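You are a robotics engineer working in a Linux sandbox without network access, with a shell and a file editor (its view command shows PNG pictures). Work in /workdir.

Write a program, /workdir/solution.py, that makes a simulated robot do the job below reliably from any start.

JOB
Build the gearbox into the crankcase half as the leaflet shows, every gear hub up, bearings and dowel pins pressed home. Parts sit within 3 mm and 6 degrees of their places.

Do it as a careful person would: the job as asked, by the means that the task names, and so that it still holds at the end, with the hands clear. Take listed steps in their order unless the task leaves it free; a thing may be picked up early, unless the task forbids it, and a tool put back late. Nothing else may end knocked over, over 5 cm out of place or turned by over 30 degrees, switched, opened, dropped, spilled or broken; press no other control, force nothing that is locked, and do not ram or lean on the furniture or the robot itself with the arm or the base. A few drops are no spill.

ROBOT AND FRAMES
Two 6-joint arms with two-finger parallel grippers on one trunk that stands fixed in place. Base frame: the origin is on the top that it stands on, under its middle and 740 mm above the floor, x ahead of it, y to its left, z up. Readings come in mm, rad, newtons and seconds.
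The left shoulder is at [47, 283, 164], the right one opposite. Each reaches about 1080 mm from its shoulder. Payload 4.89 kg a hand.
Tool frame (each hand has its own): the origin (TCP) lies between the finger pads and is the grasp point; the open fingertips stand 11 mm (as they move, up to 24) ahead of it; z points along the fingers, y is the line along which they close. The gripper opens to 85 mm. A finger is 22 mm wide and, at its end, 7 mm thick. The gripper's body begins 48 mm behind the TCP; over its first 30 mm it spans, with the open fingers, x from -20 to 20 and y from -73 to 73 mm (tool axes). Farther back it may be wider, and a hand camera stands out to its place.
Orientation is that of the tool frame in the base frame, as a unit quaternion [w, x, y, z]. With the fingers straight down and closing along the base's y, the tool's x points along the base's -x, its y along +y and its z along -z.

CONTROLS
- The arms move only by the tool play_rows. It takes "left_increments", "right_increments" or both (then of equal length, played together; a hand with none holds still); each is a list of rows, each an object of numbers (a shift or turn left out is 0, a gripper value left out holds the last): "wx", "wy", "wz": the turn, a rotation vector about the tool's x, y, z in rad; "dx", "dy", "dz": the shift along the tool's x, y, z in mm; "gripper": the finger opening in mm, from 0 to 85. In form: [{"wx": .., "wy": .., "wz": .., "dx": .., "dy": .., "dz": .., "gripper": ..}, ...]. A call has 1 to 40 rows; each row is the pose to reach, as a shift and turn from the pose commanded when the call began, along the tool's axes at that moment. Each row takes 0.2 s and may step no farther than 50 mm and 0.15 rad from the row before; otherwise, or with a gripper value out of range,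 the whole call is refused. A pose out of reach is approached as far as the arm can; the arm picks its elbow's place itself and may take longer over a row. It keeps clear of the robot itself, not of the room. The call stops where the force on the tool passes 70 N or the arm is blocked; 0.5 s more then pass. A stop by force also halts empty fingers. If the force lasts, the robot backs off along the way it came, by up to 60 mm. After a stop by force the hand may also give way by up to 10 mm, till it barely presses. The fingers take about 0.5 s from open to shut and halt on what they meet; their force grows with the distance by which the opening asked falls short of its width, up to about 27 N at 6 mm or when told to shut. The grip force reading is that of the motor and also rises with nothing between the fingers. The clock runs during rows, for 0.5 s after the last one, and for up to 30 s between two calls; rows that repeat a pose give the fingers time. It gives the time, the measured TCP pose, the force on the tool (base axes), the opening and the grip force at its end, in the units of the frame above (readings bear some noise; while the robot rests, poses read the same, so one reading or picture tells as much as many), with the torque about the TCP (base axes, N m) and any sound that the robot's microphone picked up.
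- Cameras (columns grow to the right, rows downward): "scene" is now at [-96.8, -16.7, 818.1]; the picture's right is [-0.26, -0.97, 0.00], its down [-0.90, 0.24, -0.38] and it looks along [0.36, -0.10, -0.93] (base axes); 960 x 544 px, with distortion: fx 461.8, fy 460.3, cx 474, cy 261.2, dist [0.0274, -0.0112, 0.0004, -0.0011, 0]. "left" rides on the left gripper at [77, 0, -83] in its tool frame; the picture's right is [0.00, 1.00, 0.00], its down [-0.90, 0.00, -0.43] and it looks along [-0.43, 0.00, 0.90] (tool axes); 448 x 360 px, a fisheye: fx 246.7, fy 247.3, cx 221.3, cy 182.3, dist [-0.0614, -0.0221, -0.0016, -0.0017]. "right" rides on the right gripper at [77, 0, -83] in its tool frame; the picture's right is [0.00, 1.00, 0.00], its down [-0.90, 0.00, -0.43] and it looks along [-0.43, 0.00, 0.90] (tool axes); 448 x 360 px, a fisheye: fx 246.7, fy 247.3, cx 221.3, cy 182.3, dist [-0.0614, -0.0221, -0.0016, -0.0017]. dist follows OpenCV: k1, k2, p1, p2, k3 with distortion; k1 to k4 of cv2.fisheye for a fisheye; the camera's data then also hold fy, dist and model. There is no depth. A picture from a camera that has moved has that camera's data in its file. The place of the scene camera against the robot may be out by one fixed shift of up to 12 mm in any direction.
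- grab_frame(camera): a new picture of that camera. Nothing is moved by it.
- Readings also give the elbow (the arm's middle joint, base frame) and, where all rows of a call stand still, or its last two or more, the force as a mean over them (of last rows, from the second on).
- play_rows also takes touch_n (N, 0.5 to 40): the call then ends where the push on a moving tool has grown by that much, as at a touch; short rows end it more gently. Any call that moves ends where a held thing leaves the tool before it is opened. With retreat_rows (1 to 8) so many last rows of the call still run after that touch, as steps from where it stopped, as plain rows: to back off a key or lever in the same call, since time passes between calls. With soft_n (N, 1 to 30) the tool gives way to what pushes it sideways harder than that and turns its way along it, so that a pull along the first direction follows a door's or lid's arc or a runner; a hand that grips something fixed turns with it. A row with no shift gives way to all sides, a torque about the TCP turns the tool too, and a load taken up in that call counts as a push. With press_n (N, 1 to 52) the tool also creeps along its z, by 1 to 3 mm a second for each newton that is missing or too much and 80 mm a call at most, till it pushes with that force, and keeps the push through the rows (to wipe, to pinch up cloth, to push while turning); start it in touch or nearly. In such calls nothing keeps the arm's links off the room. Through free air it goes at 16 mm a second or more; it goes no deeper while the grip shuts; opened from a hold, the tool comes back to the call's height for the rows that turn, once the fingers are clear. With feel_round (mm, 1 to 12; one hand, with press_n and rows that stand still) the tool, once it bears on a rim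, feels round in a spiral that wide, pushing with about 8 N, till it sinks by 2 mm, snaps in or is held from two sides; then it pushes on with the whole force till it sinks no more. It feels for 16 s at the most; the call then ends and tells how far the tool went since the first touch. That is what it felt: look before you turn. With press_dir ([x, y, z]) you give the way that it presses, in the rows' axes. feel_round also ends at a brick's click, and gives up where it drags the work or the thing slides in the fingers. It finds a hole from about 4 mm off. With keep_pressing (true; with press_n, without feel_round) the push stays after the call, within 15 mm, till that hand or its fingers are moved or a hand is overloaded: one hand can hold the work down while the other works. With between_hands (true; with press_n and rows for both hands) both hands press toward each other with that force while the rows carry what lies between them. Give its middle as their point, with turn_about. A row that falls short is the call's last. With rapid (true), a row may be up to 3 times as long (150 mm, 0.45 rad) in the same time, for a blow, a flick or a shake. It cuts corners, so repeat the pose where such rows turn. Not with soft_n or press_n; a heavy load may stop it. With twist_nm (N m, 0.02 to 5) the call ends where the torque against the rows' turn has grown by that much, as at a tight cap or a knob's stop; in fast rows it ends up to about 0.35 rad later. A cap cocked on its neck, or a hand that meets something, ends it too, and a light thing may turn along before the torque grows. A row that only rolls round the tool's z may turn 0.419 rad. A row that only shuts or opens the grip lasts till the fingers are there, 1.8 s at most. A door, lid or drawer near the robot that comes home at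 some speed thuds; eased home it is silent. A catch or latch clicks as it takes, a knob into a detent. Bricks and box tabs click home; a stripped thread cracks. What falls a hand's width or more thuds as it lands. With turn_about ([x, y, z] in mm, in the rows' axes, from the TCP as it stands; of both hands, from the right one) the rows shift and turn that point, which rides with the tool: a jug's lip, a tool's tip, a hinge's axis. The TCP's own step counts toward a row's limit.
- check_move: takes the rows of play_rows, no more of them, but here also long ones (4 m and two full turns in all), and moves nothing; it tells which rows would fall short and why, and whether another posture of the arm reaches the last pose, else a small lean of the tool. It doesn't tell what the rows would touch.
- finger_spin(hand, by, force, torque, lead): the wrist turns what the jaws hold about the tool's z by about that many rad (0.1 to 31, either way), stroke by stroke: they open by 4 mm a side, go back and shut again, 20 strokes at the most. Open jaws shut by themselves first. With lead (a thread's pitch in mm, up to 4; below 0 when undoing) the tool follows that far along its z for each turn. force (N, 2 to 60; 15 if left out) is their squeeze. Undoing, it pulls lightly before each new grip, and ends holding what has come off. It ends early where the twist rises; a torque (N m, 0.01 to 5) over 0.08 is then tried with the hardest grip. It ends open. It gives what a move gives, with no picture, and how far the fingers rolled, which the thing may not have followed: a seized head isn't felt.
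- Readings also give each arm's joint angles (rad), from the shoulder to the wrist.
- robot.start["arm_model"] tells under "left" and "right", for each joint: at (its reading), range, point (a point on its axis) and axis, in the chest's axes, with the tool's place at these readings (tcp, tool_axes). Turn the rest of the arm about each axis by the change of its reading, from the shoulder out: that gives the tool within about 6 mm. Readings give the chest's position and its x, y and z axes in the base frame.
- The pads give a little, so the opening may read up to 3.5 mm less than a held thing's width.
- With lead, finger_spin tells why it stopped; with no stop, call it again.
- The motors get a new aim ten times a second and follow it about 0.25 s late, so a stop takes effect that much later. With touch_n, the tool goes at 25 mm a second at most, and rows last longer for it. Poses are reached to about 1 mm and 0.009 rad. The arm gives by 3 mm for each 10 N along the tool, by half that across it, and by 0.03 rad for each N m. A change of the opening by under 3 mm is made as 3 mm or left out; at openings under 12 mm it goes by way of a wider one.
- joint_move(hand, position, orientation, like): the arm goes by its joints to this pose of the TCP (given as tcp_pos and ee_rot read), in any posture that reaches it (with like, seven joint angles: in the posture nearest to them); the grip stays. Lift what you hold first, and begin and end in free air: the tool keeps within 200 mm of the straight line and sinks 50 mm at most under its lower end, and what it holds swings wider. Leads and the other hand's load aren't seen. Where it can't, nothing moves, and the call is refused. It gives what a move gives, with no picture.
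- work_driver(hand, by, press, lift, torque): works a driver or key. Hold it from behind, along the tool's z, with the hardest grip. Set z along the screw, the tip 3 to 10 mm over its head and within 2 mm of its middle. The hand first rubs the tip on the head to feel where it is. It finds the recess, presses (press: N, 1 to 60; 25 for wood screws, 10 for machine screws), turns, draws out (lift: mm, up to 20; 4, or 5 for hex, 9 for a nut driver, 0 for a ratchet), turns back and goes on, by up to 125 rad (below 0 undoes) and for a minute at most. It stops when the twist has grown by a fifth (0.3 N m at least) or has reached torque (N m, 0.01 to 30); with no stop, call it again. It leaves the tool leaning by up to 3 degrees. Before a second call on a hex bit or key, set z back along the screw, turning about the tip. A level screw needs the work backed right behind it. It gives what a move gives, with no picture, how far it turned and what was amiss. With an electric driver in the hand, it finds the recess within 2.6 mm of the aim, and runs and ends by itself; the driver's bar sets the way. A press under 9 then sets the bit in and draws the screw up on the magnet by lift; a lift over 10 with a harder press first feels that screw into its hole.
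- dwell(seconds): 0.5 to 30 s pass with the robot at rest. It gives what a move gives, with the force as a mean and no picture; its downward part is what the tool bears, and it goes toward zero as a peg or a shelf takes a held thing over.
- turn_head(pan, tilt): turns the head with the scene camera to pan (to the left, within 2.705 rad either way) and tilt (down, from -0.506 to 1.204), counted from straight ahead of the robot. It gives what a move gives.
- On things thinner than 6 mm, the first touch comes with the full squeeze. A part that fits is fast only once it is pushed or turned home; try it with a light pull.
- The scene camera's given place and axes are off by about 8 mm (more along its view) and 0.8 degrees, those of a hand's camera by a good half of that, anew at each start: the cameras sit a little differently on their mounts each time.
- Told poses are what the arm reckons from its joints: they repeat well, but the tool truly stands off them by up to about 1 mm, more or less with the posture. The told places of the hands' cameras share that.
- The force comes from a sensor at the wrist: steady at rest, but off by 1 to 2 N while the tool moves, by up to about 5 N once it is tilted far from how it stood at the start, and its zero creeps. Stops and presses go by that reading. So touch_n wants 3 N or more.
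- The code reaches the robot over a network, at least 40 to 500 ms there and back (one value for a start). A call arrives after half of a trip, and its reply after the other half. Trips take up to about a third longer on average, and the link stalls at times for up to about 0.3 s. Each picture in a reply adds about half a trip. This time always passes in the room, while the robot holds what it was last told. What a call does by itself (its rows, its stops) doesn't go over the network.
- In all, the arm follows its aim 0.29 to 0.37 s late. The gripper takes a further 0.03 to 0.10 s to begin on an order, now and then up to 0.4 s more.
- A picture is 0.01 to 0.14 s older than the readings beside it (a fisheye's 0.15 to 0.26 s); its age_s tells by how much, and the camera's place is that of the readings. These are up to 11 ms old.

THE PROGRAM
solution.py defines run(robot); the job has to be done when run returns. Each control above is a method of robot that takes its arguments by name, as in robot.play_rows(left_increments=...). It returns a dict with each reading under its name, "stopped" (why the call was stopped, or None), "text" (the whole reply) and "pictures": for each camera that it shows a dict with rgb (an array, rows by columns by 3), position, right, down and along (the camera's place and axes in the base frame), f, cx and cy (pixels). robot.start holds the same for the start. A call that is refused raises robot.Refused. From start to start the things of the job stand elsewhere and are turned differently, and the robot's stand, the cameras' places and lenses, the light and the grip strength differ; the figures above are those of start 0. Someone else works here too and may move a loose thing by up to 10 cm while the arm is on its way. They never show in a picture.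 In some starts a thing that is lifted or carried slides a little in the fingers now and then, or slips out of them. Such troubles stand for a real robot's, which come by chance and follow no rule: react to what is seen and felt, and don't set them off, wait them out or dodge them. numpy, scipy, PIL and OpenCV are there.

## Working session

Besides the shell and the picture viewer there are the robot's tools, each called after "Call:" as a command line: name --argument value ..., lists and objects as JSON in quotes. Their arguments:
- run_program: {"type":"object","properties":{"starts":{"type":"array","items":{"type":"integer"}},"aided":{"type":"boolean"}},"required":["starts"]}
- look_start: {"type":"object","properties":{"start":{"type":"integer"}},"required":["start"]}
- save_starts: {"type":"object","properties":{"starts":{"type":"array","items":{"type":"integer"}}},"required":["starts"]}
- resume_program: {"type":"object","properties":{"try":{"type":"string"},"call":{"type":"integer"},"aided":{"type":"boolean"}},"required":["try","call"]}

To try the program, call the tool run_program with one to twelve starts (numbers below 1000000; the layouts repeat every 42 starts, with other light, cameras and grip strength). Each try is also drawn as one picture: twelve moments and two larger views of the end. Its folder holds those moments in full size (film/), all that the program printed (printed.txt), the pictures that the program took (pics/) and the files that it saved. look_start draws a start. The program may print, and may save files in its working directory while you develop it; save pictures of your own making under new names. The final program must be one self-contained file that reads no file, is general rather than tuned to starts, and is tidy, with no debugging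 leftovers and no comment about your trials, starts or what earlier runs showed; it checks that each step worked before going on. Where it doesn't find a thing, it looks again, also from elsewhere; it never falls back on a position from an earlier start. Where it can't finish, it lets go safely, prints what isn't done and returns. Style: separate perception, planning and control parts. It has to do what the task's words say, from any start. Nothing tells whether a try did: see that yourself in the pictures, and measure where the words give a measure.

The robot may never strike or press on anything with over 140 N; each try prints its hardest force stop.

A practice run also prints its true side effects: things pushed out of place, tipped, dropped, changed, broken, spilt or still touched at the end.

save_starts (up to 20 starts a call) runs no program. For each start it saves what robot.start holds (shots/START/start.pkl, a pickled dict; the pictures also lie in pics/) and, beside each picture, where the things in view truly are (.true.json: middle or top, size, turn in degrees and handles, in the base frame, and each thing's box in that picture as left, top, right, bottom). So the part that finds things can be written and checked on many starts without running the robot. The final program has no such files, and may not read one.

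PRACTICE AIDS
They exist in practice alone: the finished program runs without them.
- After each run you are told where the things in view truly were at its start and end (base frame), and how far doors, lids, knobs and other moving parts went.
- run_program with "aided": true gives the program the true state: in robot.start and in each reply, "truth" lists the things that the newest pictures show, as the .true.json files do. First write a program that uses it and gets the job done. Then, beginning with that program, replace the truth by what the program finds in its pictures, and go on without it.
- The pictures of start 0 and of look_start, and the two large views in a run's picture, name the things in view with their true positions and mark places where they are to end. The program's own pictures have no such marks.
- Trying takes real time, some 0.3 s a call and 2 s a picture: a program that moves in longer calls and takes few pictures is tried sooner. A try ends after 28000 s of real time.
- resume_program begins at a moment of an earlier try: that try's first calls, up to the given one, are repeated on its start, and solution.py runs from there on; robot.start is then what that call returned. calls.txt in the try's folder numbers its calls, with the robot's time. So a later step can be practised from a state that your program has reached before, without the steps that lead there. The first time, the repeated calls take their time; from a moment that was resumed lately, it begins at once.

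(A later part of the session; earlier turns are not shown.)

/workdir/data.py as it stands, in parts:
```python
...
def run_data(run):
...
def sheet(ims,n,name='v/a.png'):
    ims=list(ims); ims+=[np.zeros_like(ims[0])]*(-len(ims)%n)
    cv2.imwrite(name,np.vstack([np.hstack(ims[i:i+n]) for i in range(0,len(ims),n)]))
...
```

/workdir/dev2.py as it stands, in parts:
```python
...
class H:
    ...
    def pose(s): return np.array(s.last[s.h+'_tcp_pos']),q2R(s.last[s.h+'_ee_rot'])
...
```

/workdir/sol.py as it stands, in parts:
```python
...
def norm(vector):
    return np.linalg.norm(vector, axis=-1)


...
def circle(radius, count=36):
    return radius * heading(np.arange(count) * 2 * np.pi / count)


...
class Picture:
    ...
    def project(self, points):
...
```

```bash
cd /workdir && cat src/f_plan.py
```

```text
# ======================================================================================
# Planning
# ======================================================================================

LOOK_LIFTS = (75.0, 32.0)       # heights over a grasp from which the hand looks at the part
DETOUR = 9.0                    # the cost of putting a part down and taking it again
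POSTURE_WEIGHTS = np.array([400, 1, 1, 250, 250, 110.0])    # mm of travel that each unit counts as
FOLDED = np.array([0.0, 80.0, 670.0, 0.0, np.pi / 2, 0.0])      # the hand drawn up and in, clear of all else
SLANTS = (0.0, 12.0, 24.0)      # a leaning hand comes straight down, or else from so far behind its grasp
TABLE_GAP = 1.2                 # between the fingertips and the table where a lying part is taken
DOWEL_BITE = 6.5                # so much of a dowel's end lies between the pads at the least


@dataclass
class Move:
    """A part taken by one hand and brought somewhere."""
    hand: str
    grasp: Pose         # the tool where it takes the part
    held: Part          # the part in the tool's frame
    goal: Pose          # the part where it is let go
    cost: float
    fits: bool = True   # into the crankcase, or else onto the table
    slant: float = 0.0  # of the way to the grasp and back

    def spent(self, failed):
        """Whether this very move has failed before, or two that came from the same side with the same hand."""
        alike = [move for move in failed if move.hand == self.hand and norm(move.grasp.p - self.grasp.p) < 12
                 and move.grasp.R[:, 2] @ self.grasp.R[:, 2] > np.cos(8 * DEG)]
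        return len(alike) > 1 or any(move.grasp.R[:, 0] @ self.grasp.R[:, 0] > np.cos(15 * DEG) for move in alike)


def opening_for(part):
    return part.kind.grip + (18 if part.lying else 10)


def hover(tools, lift, slant=0.0):
    """Tool poses raised by lift; on the first part of that way a leaning hand draws back by slant."""
    lift, ahead = np.asarray(lift, float)[..., None], tools.R[..., 2] * [1, 1, 0]
    back = np.interp(lift, (4, LOOK_LIFTS[-1]), (0, slant)) * ahead / np.maximum(norm(ahead), 0.1)[..., None]
    places = tools.p + lift * UP - back
    return Pose(places, np.broadcast_to(tools.R, places.shape + (3,)))


def grasp_poses(part, turns, tilts):
    """Tool poses that take a part between level pads, the hand leaning by tilts about the closing line."""
    kind = part.kind
    R = rot(2, turns) @ rot(1, tilts) @ DOWN
    slope, tip = np.sin(tilts), fingertip(kind.grip)
    if part.lying:
        # The pads reach as far past the axis as the table allows; leaning, they leave a dowel's far end free.
        spot = part.pose.apply([0, 0, 0.62 * kind.height if kind is DRUM else 0.5 * kind.height])
        depth = np.minimum((kind.radius - TABLE_GAP - 11 * np.abs(slope)) / np.cos(tilts), 11.0)
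        half = 3.5 + (kind.height / 2 - 3.5) * np.abs(np.cos(turns - part.yaw))
        ahead = np.maximum(DOWEL_BITE - half - depth / (np.abs(slope) + 1e-9), 0) * (kind is DOWEL)
        spot = spot + R[..., 2] * [1, 1, 0] * (ahead / (np.abs(slope) + 1e-9))[..., None]
        return Pose(spot + R[..., 2] * (depth - tip)[..., None], R)
    shift = np.clip(slope * 24, -6, 6)      # the pads' low corner is brought toward the part's axis
    rise = kind.grip_z + np.abs(slope) * 11 - slope * shift
    end = part.pose.p + rise[..., None] * UP + R[..., 0] * shift[..., None]
    return Pose(end - tip * R[..., 2], R)


def held_as(part, tool):
    """A part in the tool's frame once the jaws have shut on it.

    They centre it and turn a lying part straight, unless they take it by its ends. Round parts count as
    turned with the hand, and a dowel's foot is the end that points away from the hand.
    """
    kind, pose = part.kind, tool.inverse() @ part.pose
    middle, R, axis = pose.apply(kind.height / 2 * UP), pose.R, pose.R[:, 2]
    if not kind.jaws and abs(axis[1]) < 0.8:
        if part.lying:
            axis = np.sign(axis[0]) * np.array([tool.R[2, 2], 0, -tool.R[2, 0]]) * np.sign(tool.R[2, 2])
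        if kind is DOWEL and axis[2] > 1e-6:
            axis = -axis
        R = rot(1, np.arctan2(axis[0], axis[2]))
    return Part(kind, Pose(middle * [1, 0, 1] - kind.height / 2 * R[:, 2], R))


def shortfall(gap, wanted):
    return np.maximum(wanted - gap, 0)


def tightness(arm, things, wanted=8):
    """The cost of a pose that leaves the arm and the hand these gaps."""
    return 0.3 * shortfall(arm, 15) + 2 * shortfall(arm, 0) + 0.8 * shortfall(things, wanted)


def least_cost(goals):
    return min((cost for found in goals.values() for cost, _ in found), default=0.0)


def travel_between(start, goal):
    return norm((goal - start) * POSTURE_WEIGHTS)


class Planner:
    """Chooses hands, grasps, postures and routes in a room."""

    def __init__(self, room):
        self.room = room
        self.hands = []         # those whose cameras are calibrated
        self.shunned = []       # (hand, posture) where an arm was blocked
        self.random = np.random.default_rng(0)
        self.parked = {hand: self.parking_places(hand) for hand in HANDS}

    # ---- postures

    def parking_places(self, hand):
        """The folded arm, swung as far to either side as it can go."""
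        places = [FOLDED]
        for swings in (np.arange(-0.5, -2.6, -0.5), (0.5, 1.0)):
            postures = [np.r_[swing, FOLDED[1:]] for swing in swings]
            places += takewhile(lambda posture: self.room.arm_gap(hand, posture[None])[0] > 0, postures)
        return places

    def column_gaps(self, hand, tools, lifts, width, skip=None, slant=0.0):
        """Room to spare for the arm and for the hand, [lift, tool], as tools rise."""
        raised = hover(tools, np.reshape(lifts, (-1, 1)), slant)
        postures = posture_of(hand, raised)
        arm = self.room.arm_gap(hand, postures)
        things = np.full(arm.shape, -99.0)
        free = arm > -10
        if free.any():
            balls = Body(hand, postures[free]).balls(1)
            beside = [self.room.arms_gap(hand, balls, idle) for idle in self.parked[other(hand)]]
            arm[free] = np.minimum(arm[free], np.max(beside, axis=0))
            things[free] = self.room.hand_gap(raised[free], width, skip=skip)
        return arm, things

    def idle_postures(self, hand, tools, now):
        """Where the other arm may stand while this hand passes these poses, the handiest first."""
        balls = Body(hand, np.array([posture_of(hand, tool) for tool in tools])).balls(1)
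        gap = lambda idle: self.room.arms_gap(hand, balls, idle).min()
        choices = sorted(self.parked[other(hand)], key=lambda idle: 5 * abs(idle[0] - now[0]) - min(gap(idle), 60))
        return [now] * bool(gap(now) >= min(max(map(gap, choices)) - 1, 30)) + choices[:3]

    def way_up(self, hand, tool, width, held):
        """The lift and the slant by which the tool gets free, as far as the arm can follow."""
        wanted = self.room.safe_height(tool.p) - lowest(hand_and_load(tool, width, held))
        ways = []
        for slant in SLANTS:
            tools = hover(tool, np.linspace(0, max(wanted, 0), 16), slant)
            arm, foot = self.room.arm_gap(hand, posture_of(hand, tools)), foot_gap(hand_and_load(tools, width))
            free = (arm > min(arm[0] - 5, -12)) & (foot > min(foot[0] - 1, 0))
            ways.append((tools.p[np.cumprod(free).sum() - 1, 2] - tool.p[2], slant))
        return max(ways, key=lambda way: way[0] - 0.01 * way[1])

    # ---- grasps and places

    def grasp_gaps(self, hand, part, tools, slant=0.0):
        """Room to spare for the arm and for the open hand on their way down to these poses round a part."""
        lifts = (0.0, 6.0, 18.0, 52.0) + LOOK_LIFTS
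        arm, things = self.column_gaps(hand, tools, lifts, opening_for(part) + 2, part, slant)
        return arm.min(0), np.minimum(things[0] + 6 * (things[0] > 0), things[1:].min(0))

    def grasps(self, hand, part, tilts, skews=(0,), slant=0.0):
        """The ways to take a part, cheapest first, as (cost, tilt, tool). Skewed jaws turn a lying part straight."""
        turns = np.r_[skews, np.add(skews, 180)] * DEG if part.lying else TURNS
        turns, tilts = (a.ravel() for a in np.meshgrid(turns, np.array(tilts) * DEG))
        tools = grasp_poses(part, part.yaw + turns, tilts)
        arm, things = self.grasp_gaps(hand, part, tools, slant)
        askew = 15 * np.abs(wrap(turns, np.pi / 2)) * part.lying + 4 * (np.abs(wrap(turns, np.pi)) > 0.01)
        cost = tightness(arm, things) + askew * (part.lying or bool(part.kind.jaws)) + 0.1 * slant
        return [(cost[i], tilts[i], tools[i]) for i in np.argsort(cost) if arm[i] > -8 and things[i] > 0.5]

    def fittings(self, hand, step, held):
        """The ways to fit a held part, cheapest first, as (cost, pose of the part where it is let go)."""
        kind = step.kind
        seats = self.room.seat(step, turn=[0.0] if kind.jaws else TURNS)
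        tools = seats @ held.pose.inverse()
        travel = step.entry - step.seat
        lifts = np.r_[np.linspace(0, travel, 9), travel + 14, SHAFT_TOP + 12 - step.seat]
        arm, things = self.column_gaps(hand, tools, lifts, kind.grip + 8)
        things = np.minimum.accumulate(things[::-1])[::-1]
        level = np.argmax(things > 1.0, axis=0)
        each = np.arange(len(level))
        drop, things, arm = lifts[level], things[level, each], arm.min(0)
        cost = tightness(arm, things, 5) + 0.4 * drop
        allowed = {"gear": min(35, max(travel - 30, 0)), "dowel": 2.2}.get(kind.family, 0)
        return [(cost[i], seats[i].moved(drop[i] * UP)) for i in np.argsort(cost)
                if arm[i] > -8 and things[i] > 1.0 and drop[i] <= allowed]

    def standings(self, hand, part, held):
        """A way to stand a lying part up on the table, to be taken again from above, as (cost, pose of the part)."""
        for spot in self.open_spots(part)[:4]:
            for goal in self.set_downs(hand, part, held, level_pose(0, 0), spot):
                return [(DETOUR, goal)]
        return []

    def direct_moves(self, part, step, goals):
        """Moves that fit the part or stand it up, cheapest first. The goals of each hold are kept for further calls."""
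        moves = []
        best_tilt = 45 if part.lying else 0
        for hand in self.hands:
            for cost, tilt, tool in self.grasps(hand, part, (-55, -45, -35, 35, 45, 55) if part.lying else (0,)):
                held = held_as(part, tool)
                if held.pose.R[2, 2] > -0.5:
                    continue
                for fits in (True, False)[:1 + part.lying]:
                    hold = (hand, fits, *held.pose.R.round(2).ravel() + 0.0)
                    if hold not in goals:
                        goals[hold] = self.fittings(hand, step, held)[:1] if fits else self.standings(hand, part, held)
                    moves += [Move(hand, tool, held, goal, cost + more + 0.2 * abs(abs(tilt) / DEG - best_tilt), fits)
                              for more, goal in goals[hold]]
        return sorted(moves, key=lambda move: move.cost)

    def open_spots(self, part):
        """Free places on the table for a part, the handiest first."""
        room = self.room
        x, y = np.meshgrid(np.arange(-140, 200, 20.0), np.arange(-420, 460, 20.0))
        spots = room.case.apply(np.c_[x.ravel(), y.ravel(), np.zeros(x.size)])
        size = 36 if part.kind.jaws or part.kind is DRUM else part.kind.radius
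        free = np.minimum(room.leaflet_distance(spots) - 30, norm(spots - room.case.apply([20, 0, 0])) - 120)
        for x, y, radius, _ in room.columns(part):
            free = np.minimum(free, norm(spots - [x, y, 0]) - radius)
        bases = np.array([norm(spots - at_height(SHOULDER_AT @ flip, 0)) for flip in (np.eye(3), MIRROR)])
        cost = (shortfall(free - size, 55) + 0.5 * shortfall(bases.min(0), 330) + shortfall(norm(spots), 190)
                + 0.03 * norm(spots - part.middle))
        chosen = []
        for i in np.argsort(cost):
            if free[i] - size > 15 and all(norm(spots[i] - spot) > 70 for spot in chosen):
                chosen.append(spots[i])
        return chosen[:8]

    def set_downs(self, hand, part, held, resting, spot):
        """Poses in which a held part can be put on a spot, the same way up as in a resting pose; roomiest first."""
        turned = rot(2, TURNS)
        offset = resting.p - at_height(Part(part.kind, resting).middle, 0)
        goals = Pose(spot + turned @ offset, turned @ resting.R)
        arm, things = self.grasp_gaps(hand, part, goals @ held.pose.inverse())
        return [goals[i] for i in np.argsort(-np.minimum(arm, 40)) if arm[i] > 2 and things[i] > 3]

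    def shifting_move(self, part, step, goals, failed):
        """The cheapest move that brings an awkward part to a spot from where it is handy to fit, if there is one."""
        skews = (-30, -20, -10, 0, 10, 20, 30, 80, 90, 100) if part.kind is DOWEL else (0,)
        grasps = sorted(((cost + 0.3 * abs(tilt) / DEG, hand, tool, slant) for hand in self.hands for slant in SLANTS
                         for cost, tilt, tool in self.grasps(hand, part, range(-60, 61, 10), skews, slant)),
                        key=lambda grasp: grasp[0])
        spots, verdicts, tried = self.open_spots(part), {}, list(failed)

        def handy(number, goal):
            turn = round(Part(part.kind, goal).yaw / (20 * DEG)) if part.lying or part.kind.jaws else 0
            if (number, turn) not in verdicts:
                pose, part.pose = part.pose, goal
                moves = self.direct_moves(part, step, goals)
                part.pose = pose
                verdicts[number, turn] = bool(moves) and moves[0].cost < least_cost(goals) + DETOUR / 2
            return verdicts[number, turn]

        for cost, hand, tool, slant in grasps:
            held = held_as(part, tool)
            move = Move(hand, tool, held, None, cost + DETOUR, False, slant)
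            if len(tried) < 30 and not move.spent(tried):
                tried.append(move)
                for number, spot in enumerate(spots):
                    for goal in self.set_downs(hand, part, held, tool @ held.pose, spot):
                        if handy(number, goal):
                            return replace(move, goal=goal)
        return None

    def best_move(self, part, step, failed):
        """The best move with this part for a step, given those that have failed; None if there is none."""
        goals = {}
        moves = [move for move in self.direct_moves(part, step, goals) if not move.spent(failed)]
        if part.lying and sum(move.fits for move in failed) > 1:       # slanted holds have had their chances
            moves = [move for move in moves if not move.fits] or moves
        if not moves or moves[0].cost > least_cost(goals) + DETOUR:
            shift = self.shifting_move(part, step, goals, failed)
            if shift and (not moves or moves[0].cost > least_cost(goals) + shift.cost):
                return shift
        return moves[0] if moves else None

    def presses(self, step, width, hand, now):
        """Hands and upright tool poses with the fingertips on top of a fitted part; those near this pose come first."""
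        top = self.room.seat(step, step.top + fingertip(width)).p
        tools = Pose(np.array([top] * len(TURNS)), rot(2, TURNS + (now @ Pose(0 * UP, DOWN)).yaw) @ DOWN)
        found = []
        for each in self.hands:
            arm, things = self.column_gaps(each, tools, (1.5, 15.0, 40.0), width)
            arm, things = arm.min(0), things.min(0)
            cost = tightness(arm, things, 4) + 3 * np.abs(wrap(TURNS)) + 5 * (TURNS > 0) + 20 * (each != hand)
            found += [(cost[i], each, tools[i]) for i in np.flatnonzero((arm > -8) & (things > 0.5))]
        return [choice[1:] for choice in sorted(found, key=lambda choice: choice[0])]

    # ---- views

    def views(self, hand, target, distances, tilts):
        """Tool poses from which the hand's camera looks down at a point."""
        turns, tilts, distances = (a.ravel() for a in np.meshgrid(TURNS, np.array(tilts) * DEG, distances))
        R = rot(2, turns) @ rot(1, tilts) @ DOWN
        along = R @ CAMERA_IN_TOOL.R[:, 2]
        tools = Pose(target - along * distances[:, None] - R @ CAMERA_IN_TOOL.p, R)
        arm, things = self.column_gaps(hand, tools, (0.0,), 85.0)
        high = lowest(hand_and_load(tools, 85.0)) > TRAVEL_FLOOR
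        return [tools[i] for i in np.flatnonzero((arm[0] > 2) & (things[0] > 22) & high & (along[:, 2] < -0.65))]

    def views_of_table(self, target, postures):
        """Hands and tool poses with a free line of sight to a spot on the table, the best first."""
        found = []
        for hand in self.hands:
            for tool in self.views(hand, target, np.array([235.0, 320.0]), range(-60, 61, 15)):
                eye, posture = (tool @ CAMERA_IN_TOOL).p, posture_of(hand, tool)
                sight = (np.linspace(eye, target, 9)[2:-1], np.full(6, 12.0))
                fixed = min(capsule_gap(sight, list(MAST) + Body(hand, posture).links[:5]),
                            self.room.arms_gap(hand, sight, None), box_distance(sight[0], *MAST_PLATE).min() - 12,
                            self.room.leaflet_distance(sight[0]).min() - 12)
                cost = (shortfall(fixed, 30) * 8 + norm(eye - target) + norm(eye[:2] - target[:2])
                        + 0.05 * travel_between(postures[hand], posture))
                found.append((cost, hand, tool))
        return [choice[1:] for choice in sorted(found, key=lambda choice: choice[0])]

    def views_round(self, hand, target, count):
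        """Views of a point with the fingers as upright as may be, spread over the wrist's range."""
        for tilts, distances in (((0,), (205, 250)), ((-15, 0, 15), (205, 250)), (range(-60, 61, 15), (230, 300))):
            tools = self.views(hand, target, np.array(distances, float), tilts)
            turns = np.array([posture_of(hand, tool)[5] for tool in tools])
            if len(tools) >= count and np.ptp(turns) > 2.5:
                break
        if not tools:
            return []
        spread = min(np.ptp(turns), 2 * np.pi * (count - 1) / count)
        wanted = (turns.min() + turns.max()) / 2 + np.linspace(-spread / 2, spread / 2, count)
        heights = np.array([tool.p[2] for tool in tools])
        return [tools[np.argmin(np.abs(turns - turn) + 0.002 * (-1) ** k * heights)] for k, turn in enumerate(wanted)]

    # ---- routes

    def route(self, hand, start, goal, idle, width, held=None):
        """Postures from start to goal between which the arm can go straight. Raises NoWay if there are none."""
        ends = np.array([start, goal])

        def gaps(postures):
            tools = Body(hand, postures).tool
            arm = np.min([self.room.arm_gap(hand, postures, idle)]
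                         + [travel_between(postures, bad) - 50 for each, bad in self.shunned if each == hand], axis=0)
            return np.stack([arm, self.room.hand_gap(tools, width, held) - 12,
                             lowest(hand_and_load(tools, width, held)) - TRAVEL_FLOOR], -1)

        owed = np.clip(1.0 - gaps(ends), 0, 200)

        def free(postures):
            # Close to an end the arm may be as tight as it is there.
            near = np.clip(1.5 - travel_between(postures[:, None], ends) / 100, 0, 1)
            return np.all(gaps(postures) + (near[..., None] * owed).max(1) >= 0, axis=-1)

        def passable(a, b):
            return free(np.linspace(a, b, int(travel_between(a, b) / 10) + 2)).all()

        if passable(start, goal):
            return [start, goal]
        for wildness in (0.0, 1.0, 2.0):
            nodes = self.waypoints(start, goal, wildness, held is not None)
            nodes = np.vstack([ends, nodes[free(nodes)]])
            lengths = travel_between(nodes[:, None], nodes) + 40
            sound = set()
            for _ in range(250):
                before = dijkstra(lengths, indices=1, return_predecessors=True)[1]
                if before[0] < 0:
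                    break
                path = [0]
                while path[-1] != 1:
                    path.append(before[path[-1]])
                for edge in set(zip(path, path[1:])) - sound:
                    if passable(*nodes[list(edge)]):
                        sound.add(edge)
                    else:
                        lengths[edge] = lengths[edge[::-1]] = 0
                if sound.issuperset(zip(path, path[1:])):
                    return list(nodes[path])
        raise NoWay(f"the {hand} arm has no way there")

    def waypoints(self, start, goal, wildness, holding):
        """Postures to go by: above and beside the straight way, and scattered more widely if asked."""
        nodes = []
        for share, turned in ((0, 0), (0, 1), (0.5, 0.5), (1, 0), (1, 1)):
            base = start + (goal - start) * [share, share, share, turned, turned, turned]
            nodes += [base + [0, out, up, 0, 0, 0] for out in (-120, 0, 120) for up in (0, 50, 120, 220, 350)]
        nodes = np.array(nodes)
        spread = wildness * np.array([0.3, 90, 60, 0.1 if holding else 0.25, 0.1 if holding else 0.25, 0.5])
        return np.vstack([nodes, nodes + self.random.normal(size=nodes.shape) * spread]) if wildness else nodes
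```

```bash
cd /workdir && cat src/g_control.py devrun.py build.py ed.py lg.sh
```

```text
# ======================================================================================
# Control
# ======================================================================================

ROW_KEYS = ("dx", "dy", "dz", "wx", "wy", "wz")
GIVE = np.array([0.15, 0.15, 0.3])      # mm that the arm bends for each newton, along the tool's axes


def eased(count):
    """Shares of a way, row by row, that start and end gently."""
    speeds = np.minimum(np.arange(1, count + 1), np.arange(count, 0, -1)).clip(0, 3)
    return np.cumsum(speeds) / speeds.sum()


class Arm:
    """One arm: its readings, the pose that it is aiming at, and its moves."""

    def __init__(self, robot, hand):
        self.robot, self.hand = robot, hand
        self.mount = np.zeros(6)        # its camera's error
        self.held = None                # the part in its fingers, in the tool's frame
        self.snaps = 0                  # how often a push fit was heard to go home
        self.blocked = None             # the posture in which it was last stopped on a route
        self.zero = np.zeros(3)
        self.read(robot.start)
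        self.aim = self.pose

    def read(self, reply):
        w, x, y, z = reply[f"{self.hand}_ee_rot"]
        self.pose = Pose(np.array(reply[f"{self.hand}_tcp_pos"], float), Rotation.from_quat([x, y, z, w]).as_matrix())
        self.force = np.array(reply[f"{self.hand}_force"], float)
        self.width = reply[f"{self.hand}_width"]
        self.snaps += "snap" in str(reply.get("heard"))

    @property
    def posture(self):
        return posture_of(self.hand, self.aim)

    @property
    def push(self):
        """The force on the tool since the last tare."""
        return self.force - self.zero

    def tare(self):
        self.zero = self.force

    # ---- moves

    def send(self, poses, grip, options):
        """One call with a row for each pose. Returns why it was stopped, if it was."""
        steps = [self.aim.inverse() @ pose for pose in poses]
        rows = [dict(zip(ROW_KEYS, map(float, np.r_[step.p, to_rotvec(step.R)]))) for step in steps]
        if grip is not None:
            rows[0]["gripper"] = float(grip)
        try:
            reply = self.robot.play_rows(**{f"{self.hand}_increments": rows}, **options)
        except self.robot.Refused as refusal:
            raise Trouble(f"a move of the {self.hand} arm was refused: {refusal}")
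        self.read(reply)
        if any("out of reach" in key for key in reply):
            self.aim = self.pose
            raise Blocked(f"the {self.hand} arm fell short")
        return reply["stopped"]

    def play(self, poses, grip=None, **options):
        """Go through these poses, one a row. Returns False if a touch or anything else cut the way short."""
        poses, restarts = list(poses), 0
        while poses:
            count = next((k for k, pose in enumerate(poses[:40]) if norm(to_rotvec(self.aim.R.T @ pose.R)) > 2.8), 40)
            batch = poses[:count]
            stopped = self.send(batch, grip, options)
            done, self.aim = self.where_stopped([self.aim] + batch) if stopped else (count, batch[-1])
            if self.held and self.width < self.held.kind.grip - 3:
                kind, self.held = self.held.kind, None
                raise Slipped(f"the {kind.name} has slipped out")
            poses = poses[done:]
            if stopped:
                # The robot also stops where the fingertips leave a thing that they only rested on.
                if "left the tool" not in stopped or restarts > 2:
                    return False
                poses, restarts = [self.aim.toward(poses[0], 0.5)] + poses, restarts + 1
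        return True

    def where_stopped(self, way):
        """How many rows of a way were done, and the aim: on that way, as far beyond the tool as the arm has given."""
        place = self.pose.p - self.pose.R @ (self.pose.R.T @ self.push * GIVE)
        dense = [(row, a.toward(b, share)) for row, (a, b) in enumerate(zip(way, way[1:]))
                 for share in np.linspace(0, 1, 6)]
        row, nearest = min(dense, key=lambda each: norm(each[1].p - place)
                           + 100 * norm(to_rotvec(each[1].R.T @ self.pose.R)))
        return row, nearest if norm(nearest.p - place) < 2.5 else Pose(place, self.pose.R)

    def line(self, goal, step=30.0, grip=None, **options):
        """Go straight to a pose, by at most so many mm a row."""
        length = max(norm(goal.p - self.aim.p), norm(to_rotvec(self.aim.R.T @ goal.R)) * step / 0.1)
        count = int(length / step) + 1
        shares = np.arange(1, count + 1) / count if step < 6 else eased(count + 2 * (length > 8))
        return self.play([self.aim.toward(goal, share) for share in shares], grip, **options)

    def shift(self, by, step=30.0, grip=None, **options):
        return self.line(self.aim.moved(by), step, grip, **options)

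    def rise(self, lift, slant=0.0):
        self.play(hover(self.aim, share * lift, slant) for share in eased(int(lift / 20) + 3))

    def follow(self, postures, grip=None):
        """Go along a route, slowing at its corners. If it is stopped, it goes back a little and raises Blocked."""
        poses, pace = [self.aim], 0.7 if self.held else 1.0
        for start, end in zip(postures, postures[1:]):
            dense = np.linspace(start, end, 50)
            tools = Body(self.hand, dense).tool
            turns = Rotation.from_matrix(np.swapaxes(tools.R[:-1], 1, 2) @ tools.R[1:]).magnitude()
            efforts = np.max([norm(np.diff(tools.p, axis=0)) / 46, turns / 0.14,
                              np.abs(np.diff(joints_of(dense), axis=0)).max(1) / 0.2], axis=0)
            efforts = np.r_[0, np.cumsum(efforts + 1e-9)]
            shares = np.interp(eased(int(efforts[-1] / pace) + 3) * efforts[-1], efforts, np.linspace(0, 1, 50))
            poses += [Body(self.hand, start + share * (end - start)).tool for share in shares]
        self.tare()
        with suppress(Blocked):
            if self.play(poses[1:], grip):
                self.aim = self.aim.toward(self.pose, 0.3)      # so that errors in the reckoned aim do not add up
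                return
        self.blocked, row = self.posture, self.where_stopped(poses)[0]
        self.play(poses[row::-1][:3])
        raise Blocked(f"the {self.hand} arm was stopped on its way")

    def settle(self, goal):
        """Bring the measured pose to the goal."""
        for _ in range(2):
            miss = Pose(goal.p - self.pose.p, goal.R @ self.pose.R.T)
            if norm(miss.p) < 0.3 and norm(to_rotvec(miss.R)) < 0.008:
                break
            self.line(Pose(self.aim.p + miss.p, miss.R @ self.aim.R))

    def set_grip(self, width):
        self.play([self.aim] * 2, width)

    def let_go(self, spare):
        self.held = None
        self.set_grip(min(self.width + spare, 85.0))

    # ---- work by touch

    @property
    def foot(self):
        """The height of the held part's foot."""
        return (self.pose @ self.held.pose).p[2]

    @property
    def tips(self):
        """The height of the upright hand's fingertips."""
        return self.pose.p[2] - fingertip(self.width)

    def sink(self, foot, limit, step=2.0):
        """Lower the held part to this height unless it takes more than limit newtons. True if it got there."""
        self.shift((foot - (self.aim @ self.held.pose).p[2]) * UP, step, touch_n=limit)
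        return self.foot < foot + 1.5

    def lean(self, force):
        """Bear down with about this force."""
        self.shift((self.push[2] - force) * GIVE[2] * UP, 1.5)

    def yield_sideways(self, gain):
        self.shift(np.clip(self.push * [gain, gain, 0], -2, 2))

    def feel_round(self, centre, radius=4.0, pitch=0.8):
        """Slide the held part in a widening spiral under a light push. True as soon as it sinks or catches."""
        self.lean(4.0)
        level = self.foot
        for inner in np.arange(0.0, radius, pitch):
            count = int(np.clip(2 * np.pi * (inner + pitch) / pitch, 8, 20))
            shares = np.arange(1, count + 1) / count
            ring = at_height(centre, self.aim.p[2]) + (inner + pitch * shares)[:, None] * heading(2 * np.pi * shares)
            if not self.play([Pose(point, self.aim.R) for point in ring], touch_n=5) or self.foot < level - 0.7:
                return True
        return False

    def thread(self, foot):
        """Work the held part down to this height, onto a shaft or into a hole. True if it got there."""
        centre, blocked = self.aim.p.copy(), []
        for _ in range(10):
            if self.sink(foot, 10):
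                if norm(self.push[:2]) > 2:
                    self.yield_sideways(0.17)
                return True
            self.lean(8)
            tries = sum(abs(level - self.foot) < 0.6 for level in blocked)
            blocked.append(self.foot)
            if tries >= 4:
                break
            if self.push[2] > 5 and (norm(self.push[:2]) < 1.6 or tries == 2):
                if not self.feel_round(centre):
                    break
            else:
                self.yield_sideways(0.25)
        return False

    def swing_home(self, seat):
        """Lower a fork on its rail, and sweep its jaws to and fro on the hub till they slip past it."""
        start = self.aim.R
        self.sink(seat + 10, 8, 5.0)
        for angle in np.r_[0:2, 2:-3:-1, -3:5, 5:-7:-1]:
            if norm(self.push[:2]) > 2:
                self.yield_sideways(0.15)
            self.line(Pose(self.aim.p, rot(2, angle * DEG) @ start), 2.0)
            self.sink(seat, 6, 1.5)
            if self.foot < seat + 3:
                return True
            self.lean(4.0)
        return False

    def press(self, force):
        """Bear down on what lies under the fingertips, harder and harder."""
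        for _ in range(6):
            if self.push[2] > force - 4:
                break
            self.lean(force)
import sys; sys.path.insert(0,'/workdir')
import pickle,time,traceback,functools,os
from sol import *
import sol
K={k.name:k for k in KINDS}
np.set_printoptions(suppress=True,linewidth=220,precision=1)
class Log:
    "robot wrapper that keeps pictures with truth and readings"
    def __init__(s,robot,verbose=True):
        s.r=robot; s.start=robot.start; s.Refused=robot.Refused; s.last=robot.start; s.shots=[]; s.truth={}; s.verbose=verbose; s.tag=''; s.n=0; s.events=[]; s.note(robot.start)
    def note(s,r):
        seen={}
        for t in r.get('truth') or []: seen.setdefault(t['name'],[]).append(t)
        for k,v in seen.items():
            if k!='dowel pin' or len(v)>=2 or k not in s.truth: s.truth[k]=v
        s.seen=seen
        for c,p in (r.get('pictures') or {}).items():
            s.shots.append(dict(cam=c,data=dict(p),truth=r.get('truth'),tag=s.tag,call=s.n,state={k:v for k,v in s.last.items() if k.startswith(('left_','right_'))}))
    def __getattr__(s,name):
        def f(**kw):
            r=getattr(s.r,name)(**kw); s.n+=1
            if 'left_tcp_pos' in r: s.last=r
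            if r.get('pictures'): s.note(r)
            if name=='play_rows':
                h='left' if 'left_increments' in kw else 'right'; st=r['stopped'] or ''
                st='TOUCH' if 'as much as was asked' in st else st and '!!STOP '+st[:110]
                for k in r:
                    if 'out of reach' in k: st+=' !!SHORT '+str(r[k])[:110]
                if '!!' in st and 'left the tool' not in st: s.events.append((s.n,h,st,{k:v for k,v in r.items() if k.startswith(('left_','right_'))}))
                print(f"      [{s.n}] {h[0]} n{len(kw[h+'_increments'])}{'t%g'%kw['touch_n'] if 'touch_n' in kw else ''}",r[h+'_tcp_pos'],'F',r[h+'_force'],'w',r[h+'_width'],'t',r['time'],st,r.get('heard') or '')
            elif name=='grab_frame': print(f"      [{s.n}] pic {kw['camera']} #{len(s.shots)-1}")
            return r
        return f
    def save(s,extra=None): pickle.dump((s.shots,extra),open('shots.pkl','wb')); pickle.dump(s.events,open('events.pkl','wb'))
def part_of(t):
    k=K[t['name']]; c=np.array(t['centre'],float); y=t['yaw']*DEG
    if 45<t['tilt']<135: return Part(k,lying_pose(k,c,y-90*DEG))
    if k.jaws: c=c-24.5*heading(y)
    return Part(k,level_pose(c[0],c[1],y))
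short=lambda k:''.join(w[:2] for w in k.name.replace('smallest','XS').replace('largest','XL').split()[:2])
class Traced(Job):
    def err(s,p,fresh=False):
        ts=(s.robot.seen if fresh else s.robot.truth).get(p.kind.name,[])
        if not ts: return None,None
        t=min(ts,key=lambda t:norm(t['centre']-p.middle)); return t['centre']-p.middle,t
    def stock(s):
        o=[]
        for p in s.room.loose:
            e,t=s.err(p); o.append(f"{short(p.kind)}{'' if p.sure else '?'}{'L' if p.lying else ''}:{p.score:.2f}/{p.pixel:.1f}"+('' if e is None else f"/{norm(e[:2]):.0f}"+'!!!'*bool(norm(e[:2])>15)))
        print('   stock',len(o),' '.join(o))
    def find_case(s):
        s.robot.tag='scene'; super().find_case(); print('   case',s.room.case.p,round(s.room.case.yaw/DEG),'leaflet',s.room.leaflet.p,s.room.leaflet_half)
    def calibrate_hand(s,h):
        s.robot.tag='cal'; o=super().calibrate_hand(h); print('   cal',h,len(o),s.arms[h].mount*[1,1,1,57,57,57],s.cases.get(h) and s.cases[h].p); return o
    def survey(s,*a):
        s.robot.tag='survey'; t=time.process_time(); super().survey(*a); s.stock(); print('   survey cpu',round(time.process_time()-t))
    def look_at(s,t): print('   look_at',t); return super().look_at(t)
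    def choose(s,step,*a):
        t=time.process_time(); part,m=super().choose(step,*a)
        print(f"{step.kind.name}: {m.hand} {'fit' if m.fits else 'SHIFT'}{' slant'*(m.slant>0)} cost {m.cost:.1f} at {part.middle} drop {m.goal.p[2]-step.seat if m.fits else 0:.1f} tilt {np.arccos(-m.grasp.R[2,2].clip(-1,1))/DEG:.0f} cpu {time.process_time()-t:.0f} t {s.robot.last['time']}"); return part,m
    def home_in(s,arm,part,grasp,slant):
        s.robot.tag='look '+part.kind.name
        try: g=super().home_in(arm,part,grasp,slant)
        except Elsewhere: s.stock(); raise
        e,t=s.err(part,True); print('   found',round(part.score,2),e,t and part.shows_yaw and round(wrap(part_of(t).yaw-part.yaw,np.pi)/DEG,1),'grasp z',round(grasp.p[2],1),'n',len(s.room.loose)); s.robot.tag='held '+part.kind.name; return g
    def carry_over(s,step,move):
        super().carry_over(step,move); arm=s.arms[move.hand]; sh=s.robot.shots[-1]['state']; w,x,y,z=sh[arm.hand+'_ee_rot']
        pose=Pose(np.array(sh[arm.hand+'_tcp_pos']),Rotation.from_quat([x,y,z,w]).as_matrix()); p=Part(step.kind,pose@arm.held.pose); e,t=s.err(p,True)
        print('   inhand',e,t and t['tilt'],t and step.kind.jaws and round(wrap(t['yaw']*DEG-p.yaw)/DEG))
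    def lower(s,step,arm,end):
        n=s.robot.n; super().lower(step,arm,end); print('   lowered in',s.robot.n-n,'calls')
    def reach_top(s,step,arm):
        arm=super().reach_top(step,arm); print('   proud',round(arm.tips-step.top,1),arm.push); return arm
    def rework(s,*a): print('   !!REWORK'); return super().rework(*a)
    def do_step(s,step):
        super().do_step(step); s.dump(f'job_{len(s.room.built)}.pkl')
    def prepare(s): super().prepare(); s.dump('job_0.pkl')
    def dump(s,name='job.pkl',**more):
        r=s.robot; s.robot=None
        for a in s.arms.values(): a.robot=None
        pickle.dump((s,more),open(name,'wb')); s.robot=r
        for a in s.arms.values(): a.robot=r
        print('dumped',name,'after call',r.n,'t',r.last['time'],'cpu',round(time.process_time()))
def load(name,r):
    j,more=pickle.load(open(name,'rb')); j.robot=r
    for a in j.arms.values(): a.robot=r
    for p in j.room.loose+[a.held for a in j.arms.values() if a.held]: p.kind=K[p.kind.name]
    j.room.built=LEAFLET[:len(j.room.built)]
    return j,more
def verdict(j):
    "truth at the end, from the head camera (aided runs only)"
    r=j.robot; r.truth={}; r.grab_frame(camera='scene'); bad=[]
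    if not r.truth: return
    for st in LEAFLET:
        want=Part(st.kind,j.room.seat(st)); e,t=j.err(want)
        if e is None: bad.append(short(st.kind)+':unseen')
        elif norm(e[:2])>2.2 or abs(e[2])>0.6 or (t['tilt']>4 and not(st.kind is DOWEL and t['tilt']>176)) or st.kind.jaws and abs(wrap(t['yaw']*DEG-want.yaw))>3*DEG: bad.append(f"{short(st.kind)}:{e} {t['tilt']} {t['yaw']}")
    print('VERDICT','ok' if not bad else bad)
def logged(f):
    def run(robot):
        out=sys.stdout; sys.stdout=open('log.txt','w',buffering=1); r=Log(robot); extra=None
        try: extra=f(r)
        except Exception: traceback.print_exc(file=sys.stdout); print('CRASH',file=out)
        r.save(extra); sys.stdout=out
    return run
@logged
def full(r):
    made=[]
    def make(robot): made.append(Traced(robot)); return made[0]
    sol.Job=make; sol.run(r)
    if made[0].room: verdict(made[0])
import glob,sys
src=''.join(open(f).read() for f in sorted(glob.glob('/workdir/src/*.py')))
open('/workdir/sol.py','w').write(src)
if 'final' in sys.argv: open('/workdir/solution.py','w').write(src)
def edit(f,*pairs):
    f='/workdir/src/'+f; s=open(f).read()
    for a,b in pairs:
        if isinstance(a,tuple): a=s[s.index(a[0]):s.index(a[1],s.index(a[0]))]
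        assert s.count(a)==1,(f,a,s.count(a))
        s=s.replace(a,b)
    open(f,'w').write(s)
#!/bin/bash
grep -v "^      \[.*[0-9]  *$\|^      \[.*pic\|TOUCH *$\|^dumped" runs/$1/log.txt | cut -c1-${2:-260}
```

```bash
cd /workdir && cat data.py && cat drops.py && ./lg.sh 023_start45 200 | tail -60
```

```text
"dev: datasets of pictures with truth"
import pickle,glob,os
from devrun import *
def hide_robot(p,st,cam):
    for h in HANDS:
        w,x,y,z=st[h+'_ee_rot']; pose=Pose(np.array(st[h+'_tcp_pos'],float),Rotation.from_quat([x,y,z,w]).as_matrix())
        c,r=Body(h,posture_of(h,pose)).balls(0,7 if h==cam else 13); p.hide(c,r+8)
        if h==cam:
            b=hand_balls(st[h+'_width']); b=b[b[:,2]>-70]; b[:,1]+=np.sign(b[:,1])*3*(b[:,2]>-40); p.hide(pose.apply(b[:,:3]),b[:,3]+3); p.tool=pose; p.width=st[h+'_width']
    c,r=mast_balls(); p.hide(c,r)
    return p
def run_data(run):
    shots,_=pickle.load(open(f'runs/{run}/shots.pkl','rb'))
    f=f'runs/{run}/mounts.pkl'
    if not os.path.exists(f):
        M={}
        p=Picture([s for s in shots if s['cam']=='scene'][-1 if run<'016' else 1]['data'])
        for h in HANDS:
            ps=[hide_robot(Picture(s['data']),s['state'],h) for s in shots if s['tag']=='cal' and s['cam']==h][:5]
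            if len(ps)<3: continue
            sc,c=find_rim(ps[0],(250,50),(200,480),[0.],2.0)
            try: M[h]=calibrate(ps,c)
            except Trouble as e: print(run,h,e)
        pickle.dump(M,open(f,'wb'))
    M=pickle.load(open(f,'rb'))
    def pic(s):
        p=Picture(s['data'])
        if s['cam'] in M: p.correct(M[s['cam']][0])
        p.tag=s['tag']; p.call=s['call']; p.truth=[part_of(t) for t in s['truth'] or [] if t['name'] in K]; p.raw=s['truth']
        return hide_robot(p,s['state'],s['cam'])
    return shots,M,pic
RUNS=sorted(os.path.basename(os.path.dirname(f)) for f in glob.glob('runs/*/shots.pkl') if f>'runs/013')
def class_image(p):
    c=p.colours; im=np.zeros(p.rgb.shape,np.float32)
    for n,col in dict(black=(160,0,160),silver=(220,220,220),orange=(0,100,255),yellow=(0,230,230),blue=(255,60,0)).items(): im+=c[n][...,None]*np.array(col,np.float32)
    im[p.usable==0]=im[p.usable==0]*0.3+[0,70,0]
    return im.clip(0,255).astype(np.uint8)
def overlay(im,p,part,z=1,col=(0,0,255),off=(0,0)):
    for paint,pts,hull in faces(part):
        u=((p.project(part.pose.apply(pts))-off+0.5)*z-0.5).astype(np.float32)
        if hull: u=cv2.convexHull(u)[:,0]
        cv2.polylines(im,[np.round(u*16).astype(np.int32)],True,col,1,cv2.LINE_AA,4)
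def crop(p,parts,centre,size=64,z=3,classes=False):
    u=np.round(p.project(centre)).astype(int)-size
    src=class_image(p) if classes else (255*(p.rgb[:,:,::-1]/255)**0.7).astype(np.uint8)
    src=cv2.copyMakeBorder(src,400,400,400,400,cv2.BORDER_CONSTANT); u=np.clip(u,-400,[src.shape[1]-400-2*size,src.shape[0]-400-2*size])
    im=cv2.resize(src[u[1]+400:u[1]+400+2*size,u[0]+400:u[0]+400+2*size],None,fx=z,fy=z,interpolation=cv2.INTER_CUBIC)
    for part,col in zip(parts,[(0,0,255),(0,255,0),(255,255,0)]): overlay(im,p,part,z,col,u)
    return im
def sheet(ims,n,name='v/a.png'):
    ims=list(ims); ims+=[np.zeros_like(ims[0])]*(-len(ims)%n)
    cv2.imwrite(name,np.vstack([np.hstack(ims[i:i+n]) for i in range(0,len(ims),n)]))
def label(im,t): cv2.putText(im,t,(3,14),cv2.FONT_HERSHEY_SIMPLEX,0.5,(255,255,255),1,cv2.LINE_AA); return im
from devrun import *
class Dropper(Traced):
    "drops parts on purpose, to see where they end and to try the recovery"
    rate=0.5; modes=('lift','over','over','low','mid'); first=None
    def arm_up(s):
        s.rng=np.random.default_rng(int(abs(s.robot.start['left_tcp_pos'][0]*10))); s.mode=None
        if s.first is None: s.first=s.rng.integers(0,12)
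        if any(p.kind is DOWEL and norm(np.abs(p.middle[:2])-[60,420])<125 for p in s.room.loose): s.first=99
        print('first drop step',s.first); s.dropped=set()
    def prepare(s): super().prepare(); s.arm_up()
    def report(s,arm,kind):
        r=s.robot; r.dwell(seconds=1.0); o=[]
        for cam in (arm.hand,'scene'):
            r.grab_frame(camera=cam); o=o or r.seen.get(kind.name,[])
        print('   DROP',s.mode,kind.name,'tcp',arm.pose.p-s.room.case.p,[(np.array(t['centre'])-s.room.case.p,t['tilt'],t['yaw']) for t in o]); s.mode=None
    def drop(s,arm):
        kind=arm.held.kind; held,arm.held=arm.held,None; arm.set_grip(min(arm.width+8,85)); arm.play([arm.aim]*4,0); s.report(arm,kind); raise Slipped(f'the {kind.name} was dropped')
    def take(s,part,move):
        super().take(part,move); n=len(s.room.built); s.mode=None
        if n>=s.first and n not in s.dropped and move.fits and s.rng.random()<s.rate: s.mode=s.rng.choice(s.modes); s.dropped.add(n); s.dump(f'held_{n}.pkl',move=move)
        if s.mode=='lift': s.drop(s.arms[move.hand])
    def travel(s,hand,tool,grip=None,also=()):
        arm=s.arms[hand]
        if arm.held and s.mode=='mid':
            play=arm.play
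            def cut(poses,*a,**k):
                del arm.play; poses=list(poses); kind=arm.held.kind; arm.held=None; n=s.rng.integers(2,max(len(poses)-2,3))
                steps=[arm.aim.inverse()@p for p in poses[:n+2]]; rows=[dict(zip(ROW_KEYS,map(float,np.r_[t.p,to_rotvec(t.R)]))) for t in steps]; rows[n-1]['gripper']=min(arm.width+10,85)
                arm.read(s.robot.play_rows(**{hand+'_increments':rows})); arm.aim=arm.pose; arm.play([arm.aim]*4,0); s.report(arm,kind); raise Slipped(f'the {kind.name} was dropped')
            arm.play=cut
        super().travel(hand,tool,grip,also)
        if arm.held and s.mode=='over': s.drop(arm)
    def lower(s,step,arm,end):
        if s.mode=='low': s.drop(arm)
        return super().lower(step,arm,end)
    def do_step(s,step):
        try: super().do_step(step)
        except Trouble as t:
            if step.kind.family=='gear' or len(s.room.built) not in s.dropped: raise
            print('GIVEN UP',step.kind.name,t); s.clear_hands(); s.room.built.append(step)
@logged
def run(r):
    made=[]
    def make(robot): made.append(Dropper(robot)); return made[0]
    made_mode=setattr(Dropper,'mode',None)
    sol.Job=make; sol.run(r)
    if made[0].room: verdict(made[0])
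   survey cpu 1
dowel pin: right SHIFT slant cost 26.3 at [131.4 331.8   5. ] drop 0.0 tilt 20 cpu 4 t 1021.1
   stock 1 wobl:0.77/0.9
the dowel pin is not where it was; trying again
   look_at [134.7 328.3   0. ]
   stock 2 dopiL:0.87/1.0/2 wobl:0.77/0.9
   survey cpu 1
dowel pin: right SHIFT slant cost 25.9 at [131.5 331.7   5. ] drop 0.0 tilt 20 cpu 4 t 1049.5
   stock 1 wobl:0.77/0.9
the dowel pin is not where it was; trying again
   look_at [134.6 328.4   0. ]
   stock 2 dopiL:0.84/1.0/1 wobl:0.77/0.9
   survey cpu 1
dowel pin: right SHIFT slant cost 26.4 at [131.2 332.    5. ] drop 0.0 tilt 20 cpu 4 t 1077.9
   stock 1 wobl:0.77/0.9
the dowel pin is not where it was; trying again
   look_at [134.6 328.4   0. ]
   stock 2 dopiL:0.85/1.0/1 wobl:0.77/0.9
   survey cpu 1
dowel pin: right SHIFT slant cost 26.2 at [131.3 331.6   5. ] drop 0.0 tilt 20 cpu 5 t 1104.5
   stock 1 wobl:0.77/0.9
the dowel pin is not where it was; trying again
   look_at [134.6 328.2   0. ]
   stock 2 dopiL:0.85/1.0/1 wobl:0.77/0.9
   survey cpu 1
dowel pin: right SHIFT slant cost 25.8 at [131.3 331.5   5. ] drop 0.0 tilt 20 cpu 5 t 1134.1
   stock 1 wobl:0.77/0.9
the dowel pin is not where it was; trying again
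   look_at [134.6 328.3   0. ]
   stock 2 dopiL:0.85/1.0/1 wobl:0.77/0.9
   survey cpu 1
dowel pin: right SHIFT slant cost 26.0 at [131.4 331.7   5. ] drop 0.0 tilt 20 cpu 5 t 1162.2
   stock 1 wobl:0.77/0.9
the dowel pin is not where it was; trying again
   look_at [134.6 328.3   0. ]
   stock 2 dopiL:0.83/1.0/1 wobl:0.77/0.9
   survey cpu 1
dowel pin: right SHIFT slant cost 26.5 at [131.3 331.8   5. ] drop 0.0 tilt 20 cpu 6 t 1191.3
   stock 1 wobl:0.77/0.9
the dowel pin is not where it was; trying again
   look_at [134.6 328.3   0. ]
   stock 2 dopiL:0.82/1.0/1 wobl:0.77/0.9
   survey cpu 1
dowel pin: right SHIFT slant cost 26.3 at [131.4 331.8   5. ] drop 0.0 tilt 20 cpu 6 t 1221.3
   stock 1 wobl:0.77/0.9
the dowel pin is not where it was; trying again
   look_at [134.6 328.3   0. ]
   stock 2 dopiL:0.86/1.0/2 wobl:0.77/0.9
   survey cpu 1
dowel pin: right SHIFT slant cost 25.7 at [131.5 331.4   5. ] drop 0.0 tilt 20 cpu 5 t 1251.3
   stock 1 wobl:0.77/0.9
the dowel pin is not where it was; trying again
   look_at [134.6 328.3   0. ]
   stock 2 dopiL:0.85/1.0/1 wobl:0.77/0.9
   survey cpu 1
dowel pin: right SHIFT slant cost 26.0 at [131.3 331.4   5. ] drop 0.0 tilt 20 cpu 4 t 1281.1
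   stock 1 wobl:0.77/0.9
the dowel pin is not where it was; trying again
Stopped: the dowel pin could not be fitted.
Not done: dowel pin
```

```bash
cd /workdir && cat > b1.py <<'E'
from data import *
ims=[]
for run,tag in (('023_start45','look dowel pin'),('023_start57',None),('023_start56',None)):
    shots,M,pic=run_data(run)
    ss=[s for s in shots if s['tag'].startswith('look')][-1:]+[s for s in shots if s['tag']=='survey' and s['cam']!='scene'][-1:]
    for s in ss:
        p=pic(s); im=cv2.resize((255*(p.rgb[:,:,::-1]/255)**0.7).astype(np.uint8),None,fx=1.5,fy=1.5)
        for side in (1,-1):
            for r,z,col in ((75,0,(0,0,255)),(75,20,(0,255,255)),(60,60,(0,255,0)),(60,100,(255,0,0))):
                P=circle(r,72)+[60,420*side,z]
                if norm(P[0]-p.pose.p)<500: cv2.polylines(im,[((p.project(P)+.5)*1.5).astype(np.int32)],True,col,1)
        ims.append(im)
sheet(ims,3)
E
python b1.py
```

```text
Traceback (most recent call last):
  File "/workdir/b1.py", line 13, in <module>
    sheet(ims,3)
    ~~~~~^^^^^^^
  File "/workdir/data.py", line 52, in sheet
    cv2.imwrite(name,np.vstack([np.hstack(ims[i:i+n]) for i in range(0,len(ims),n)]))
                                ~~~~~~~~~^^^^^^^^^^^^
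ValueError: all the input array dimensions except for the concatenation axis must match exactly, but along dimension 0, the array at index 0 has size 816 and the array at index 1 has size 540
```

View /workdir/v/a.png

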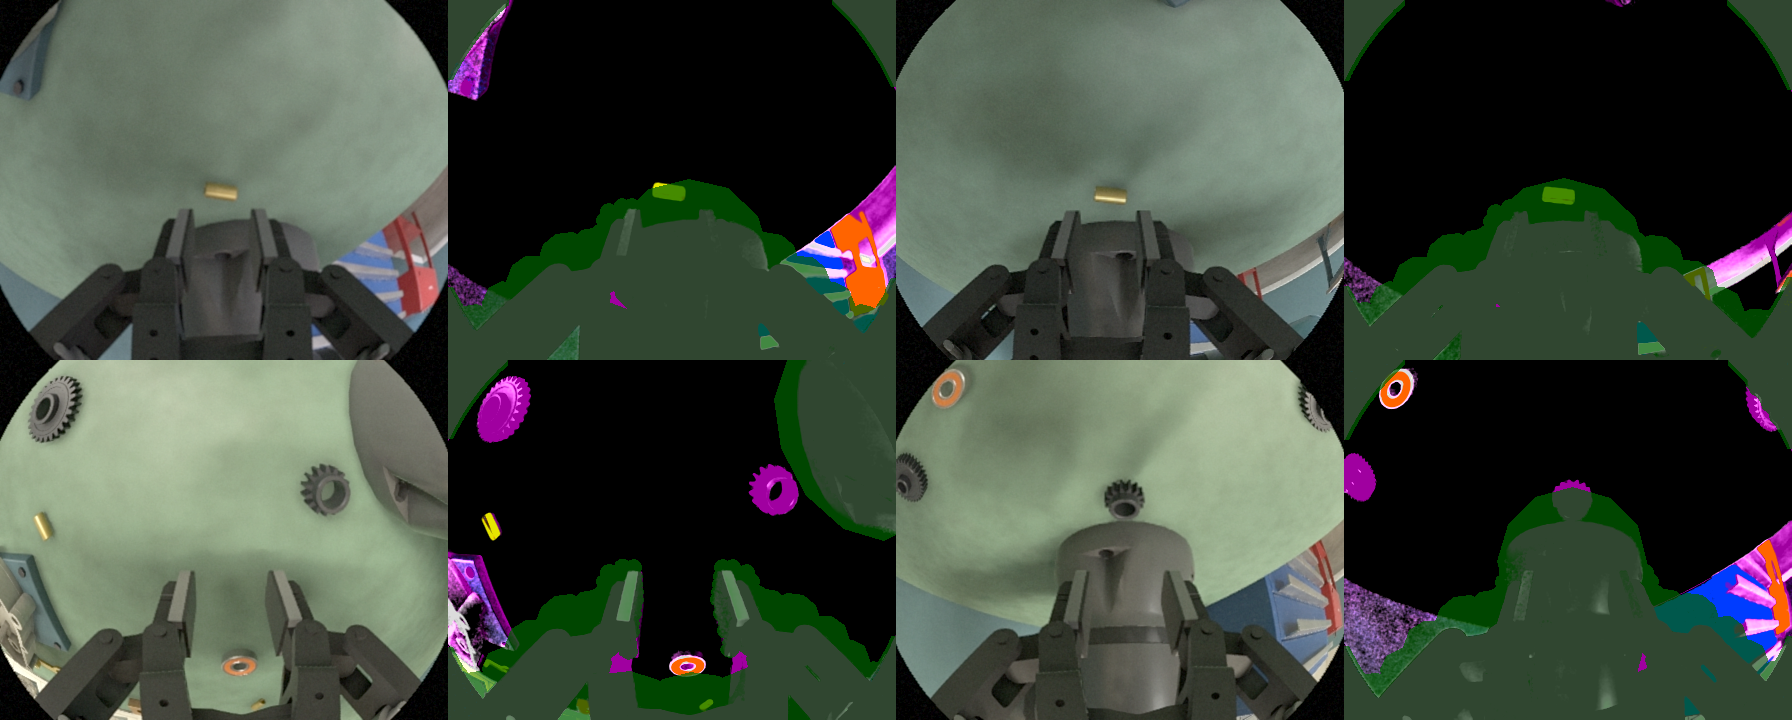

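```bash
cd /workdir && sed -i "s/startswith('look')\]/startswith('look') and s['cam']!='scene']/" b1.py && python b1.py
```

```text
(no output)
```

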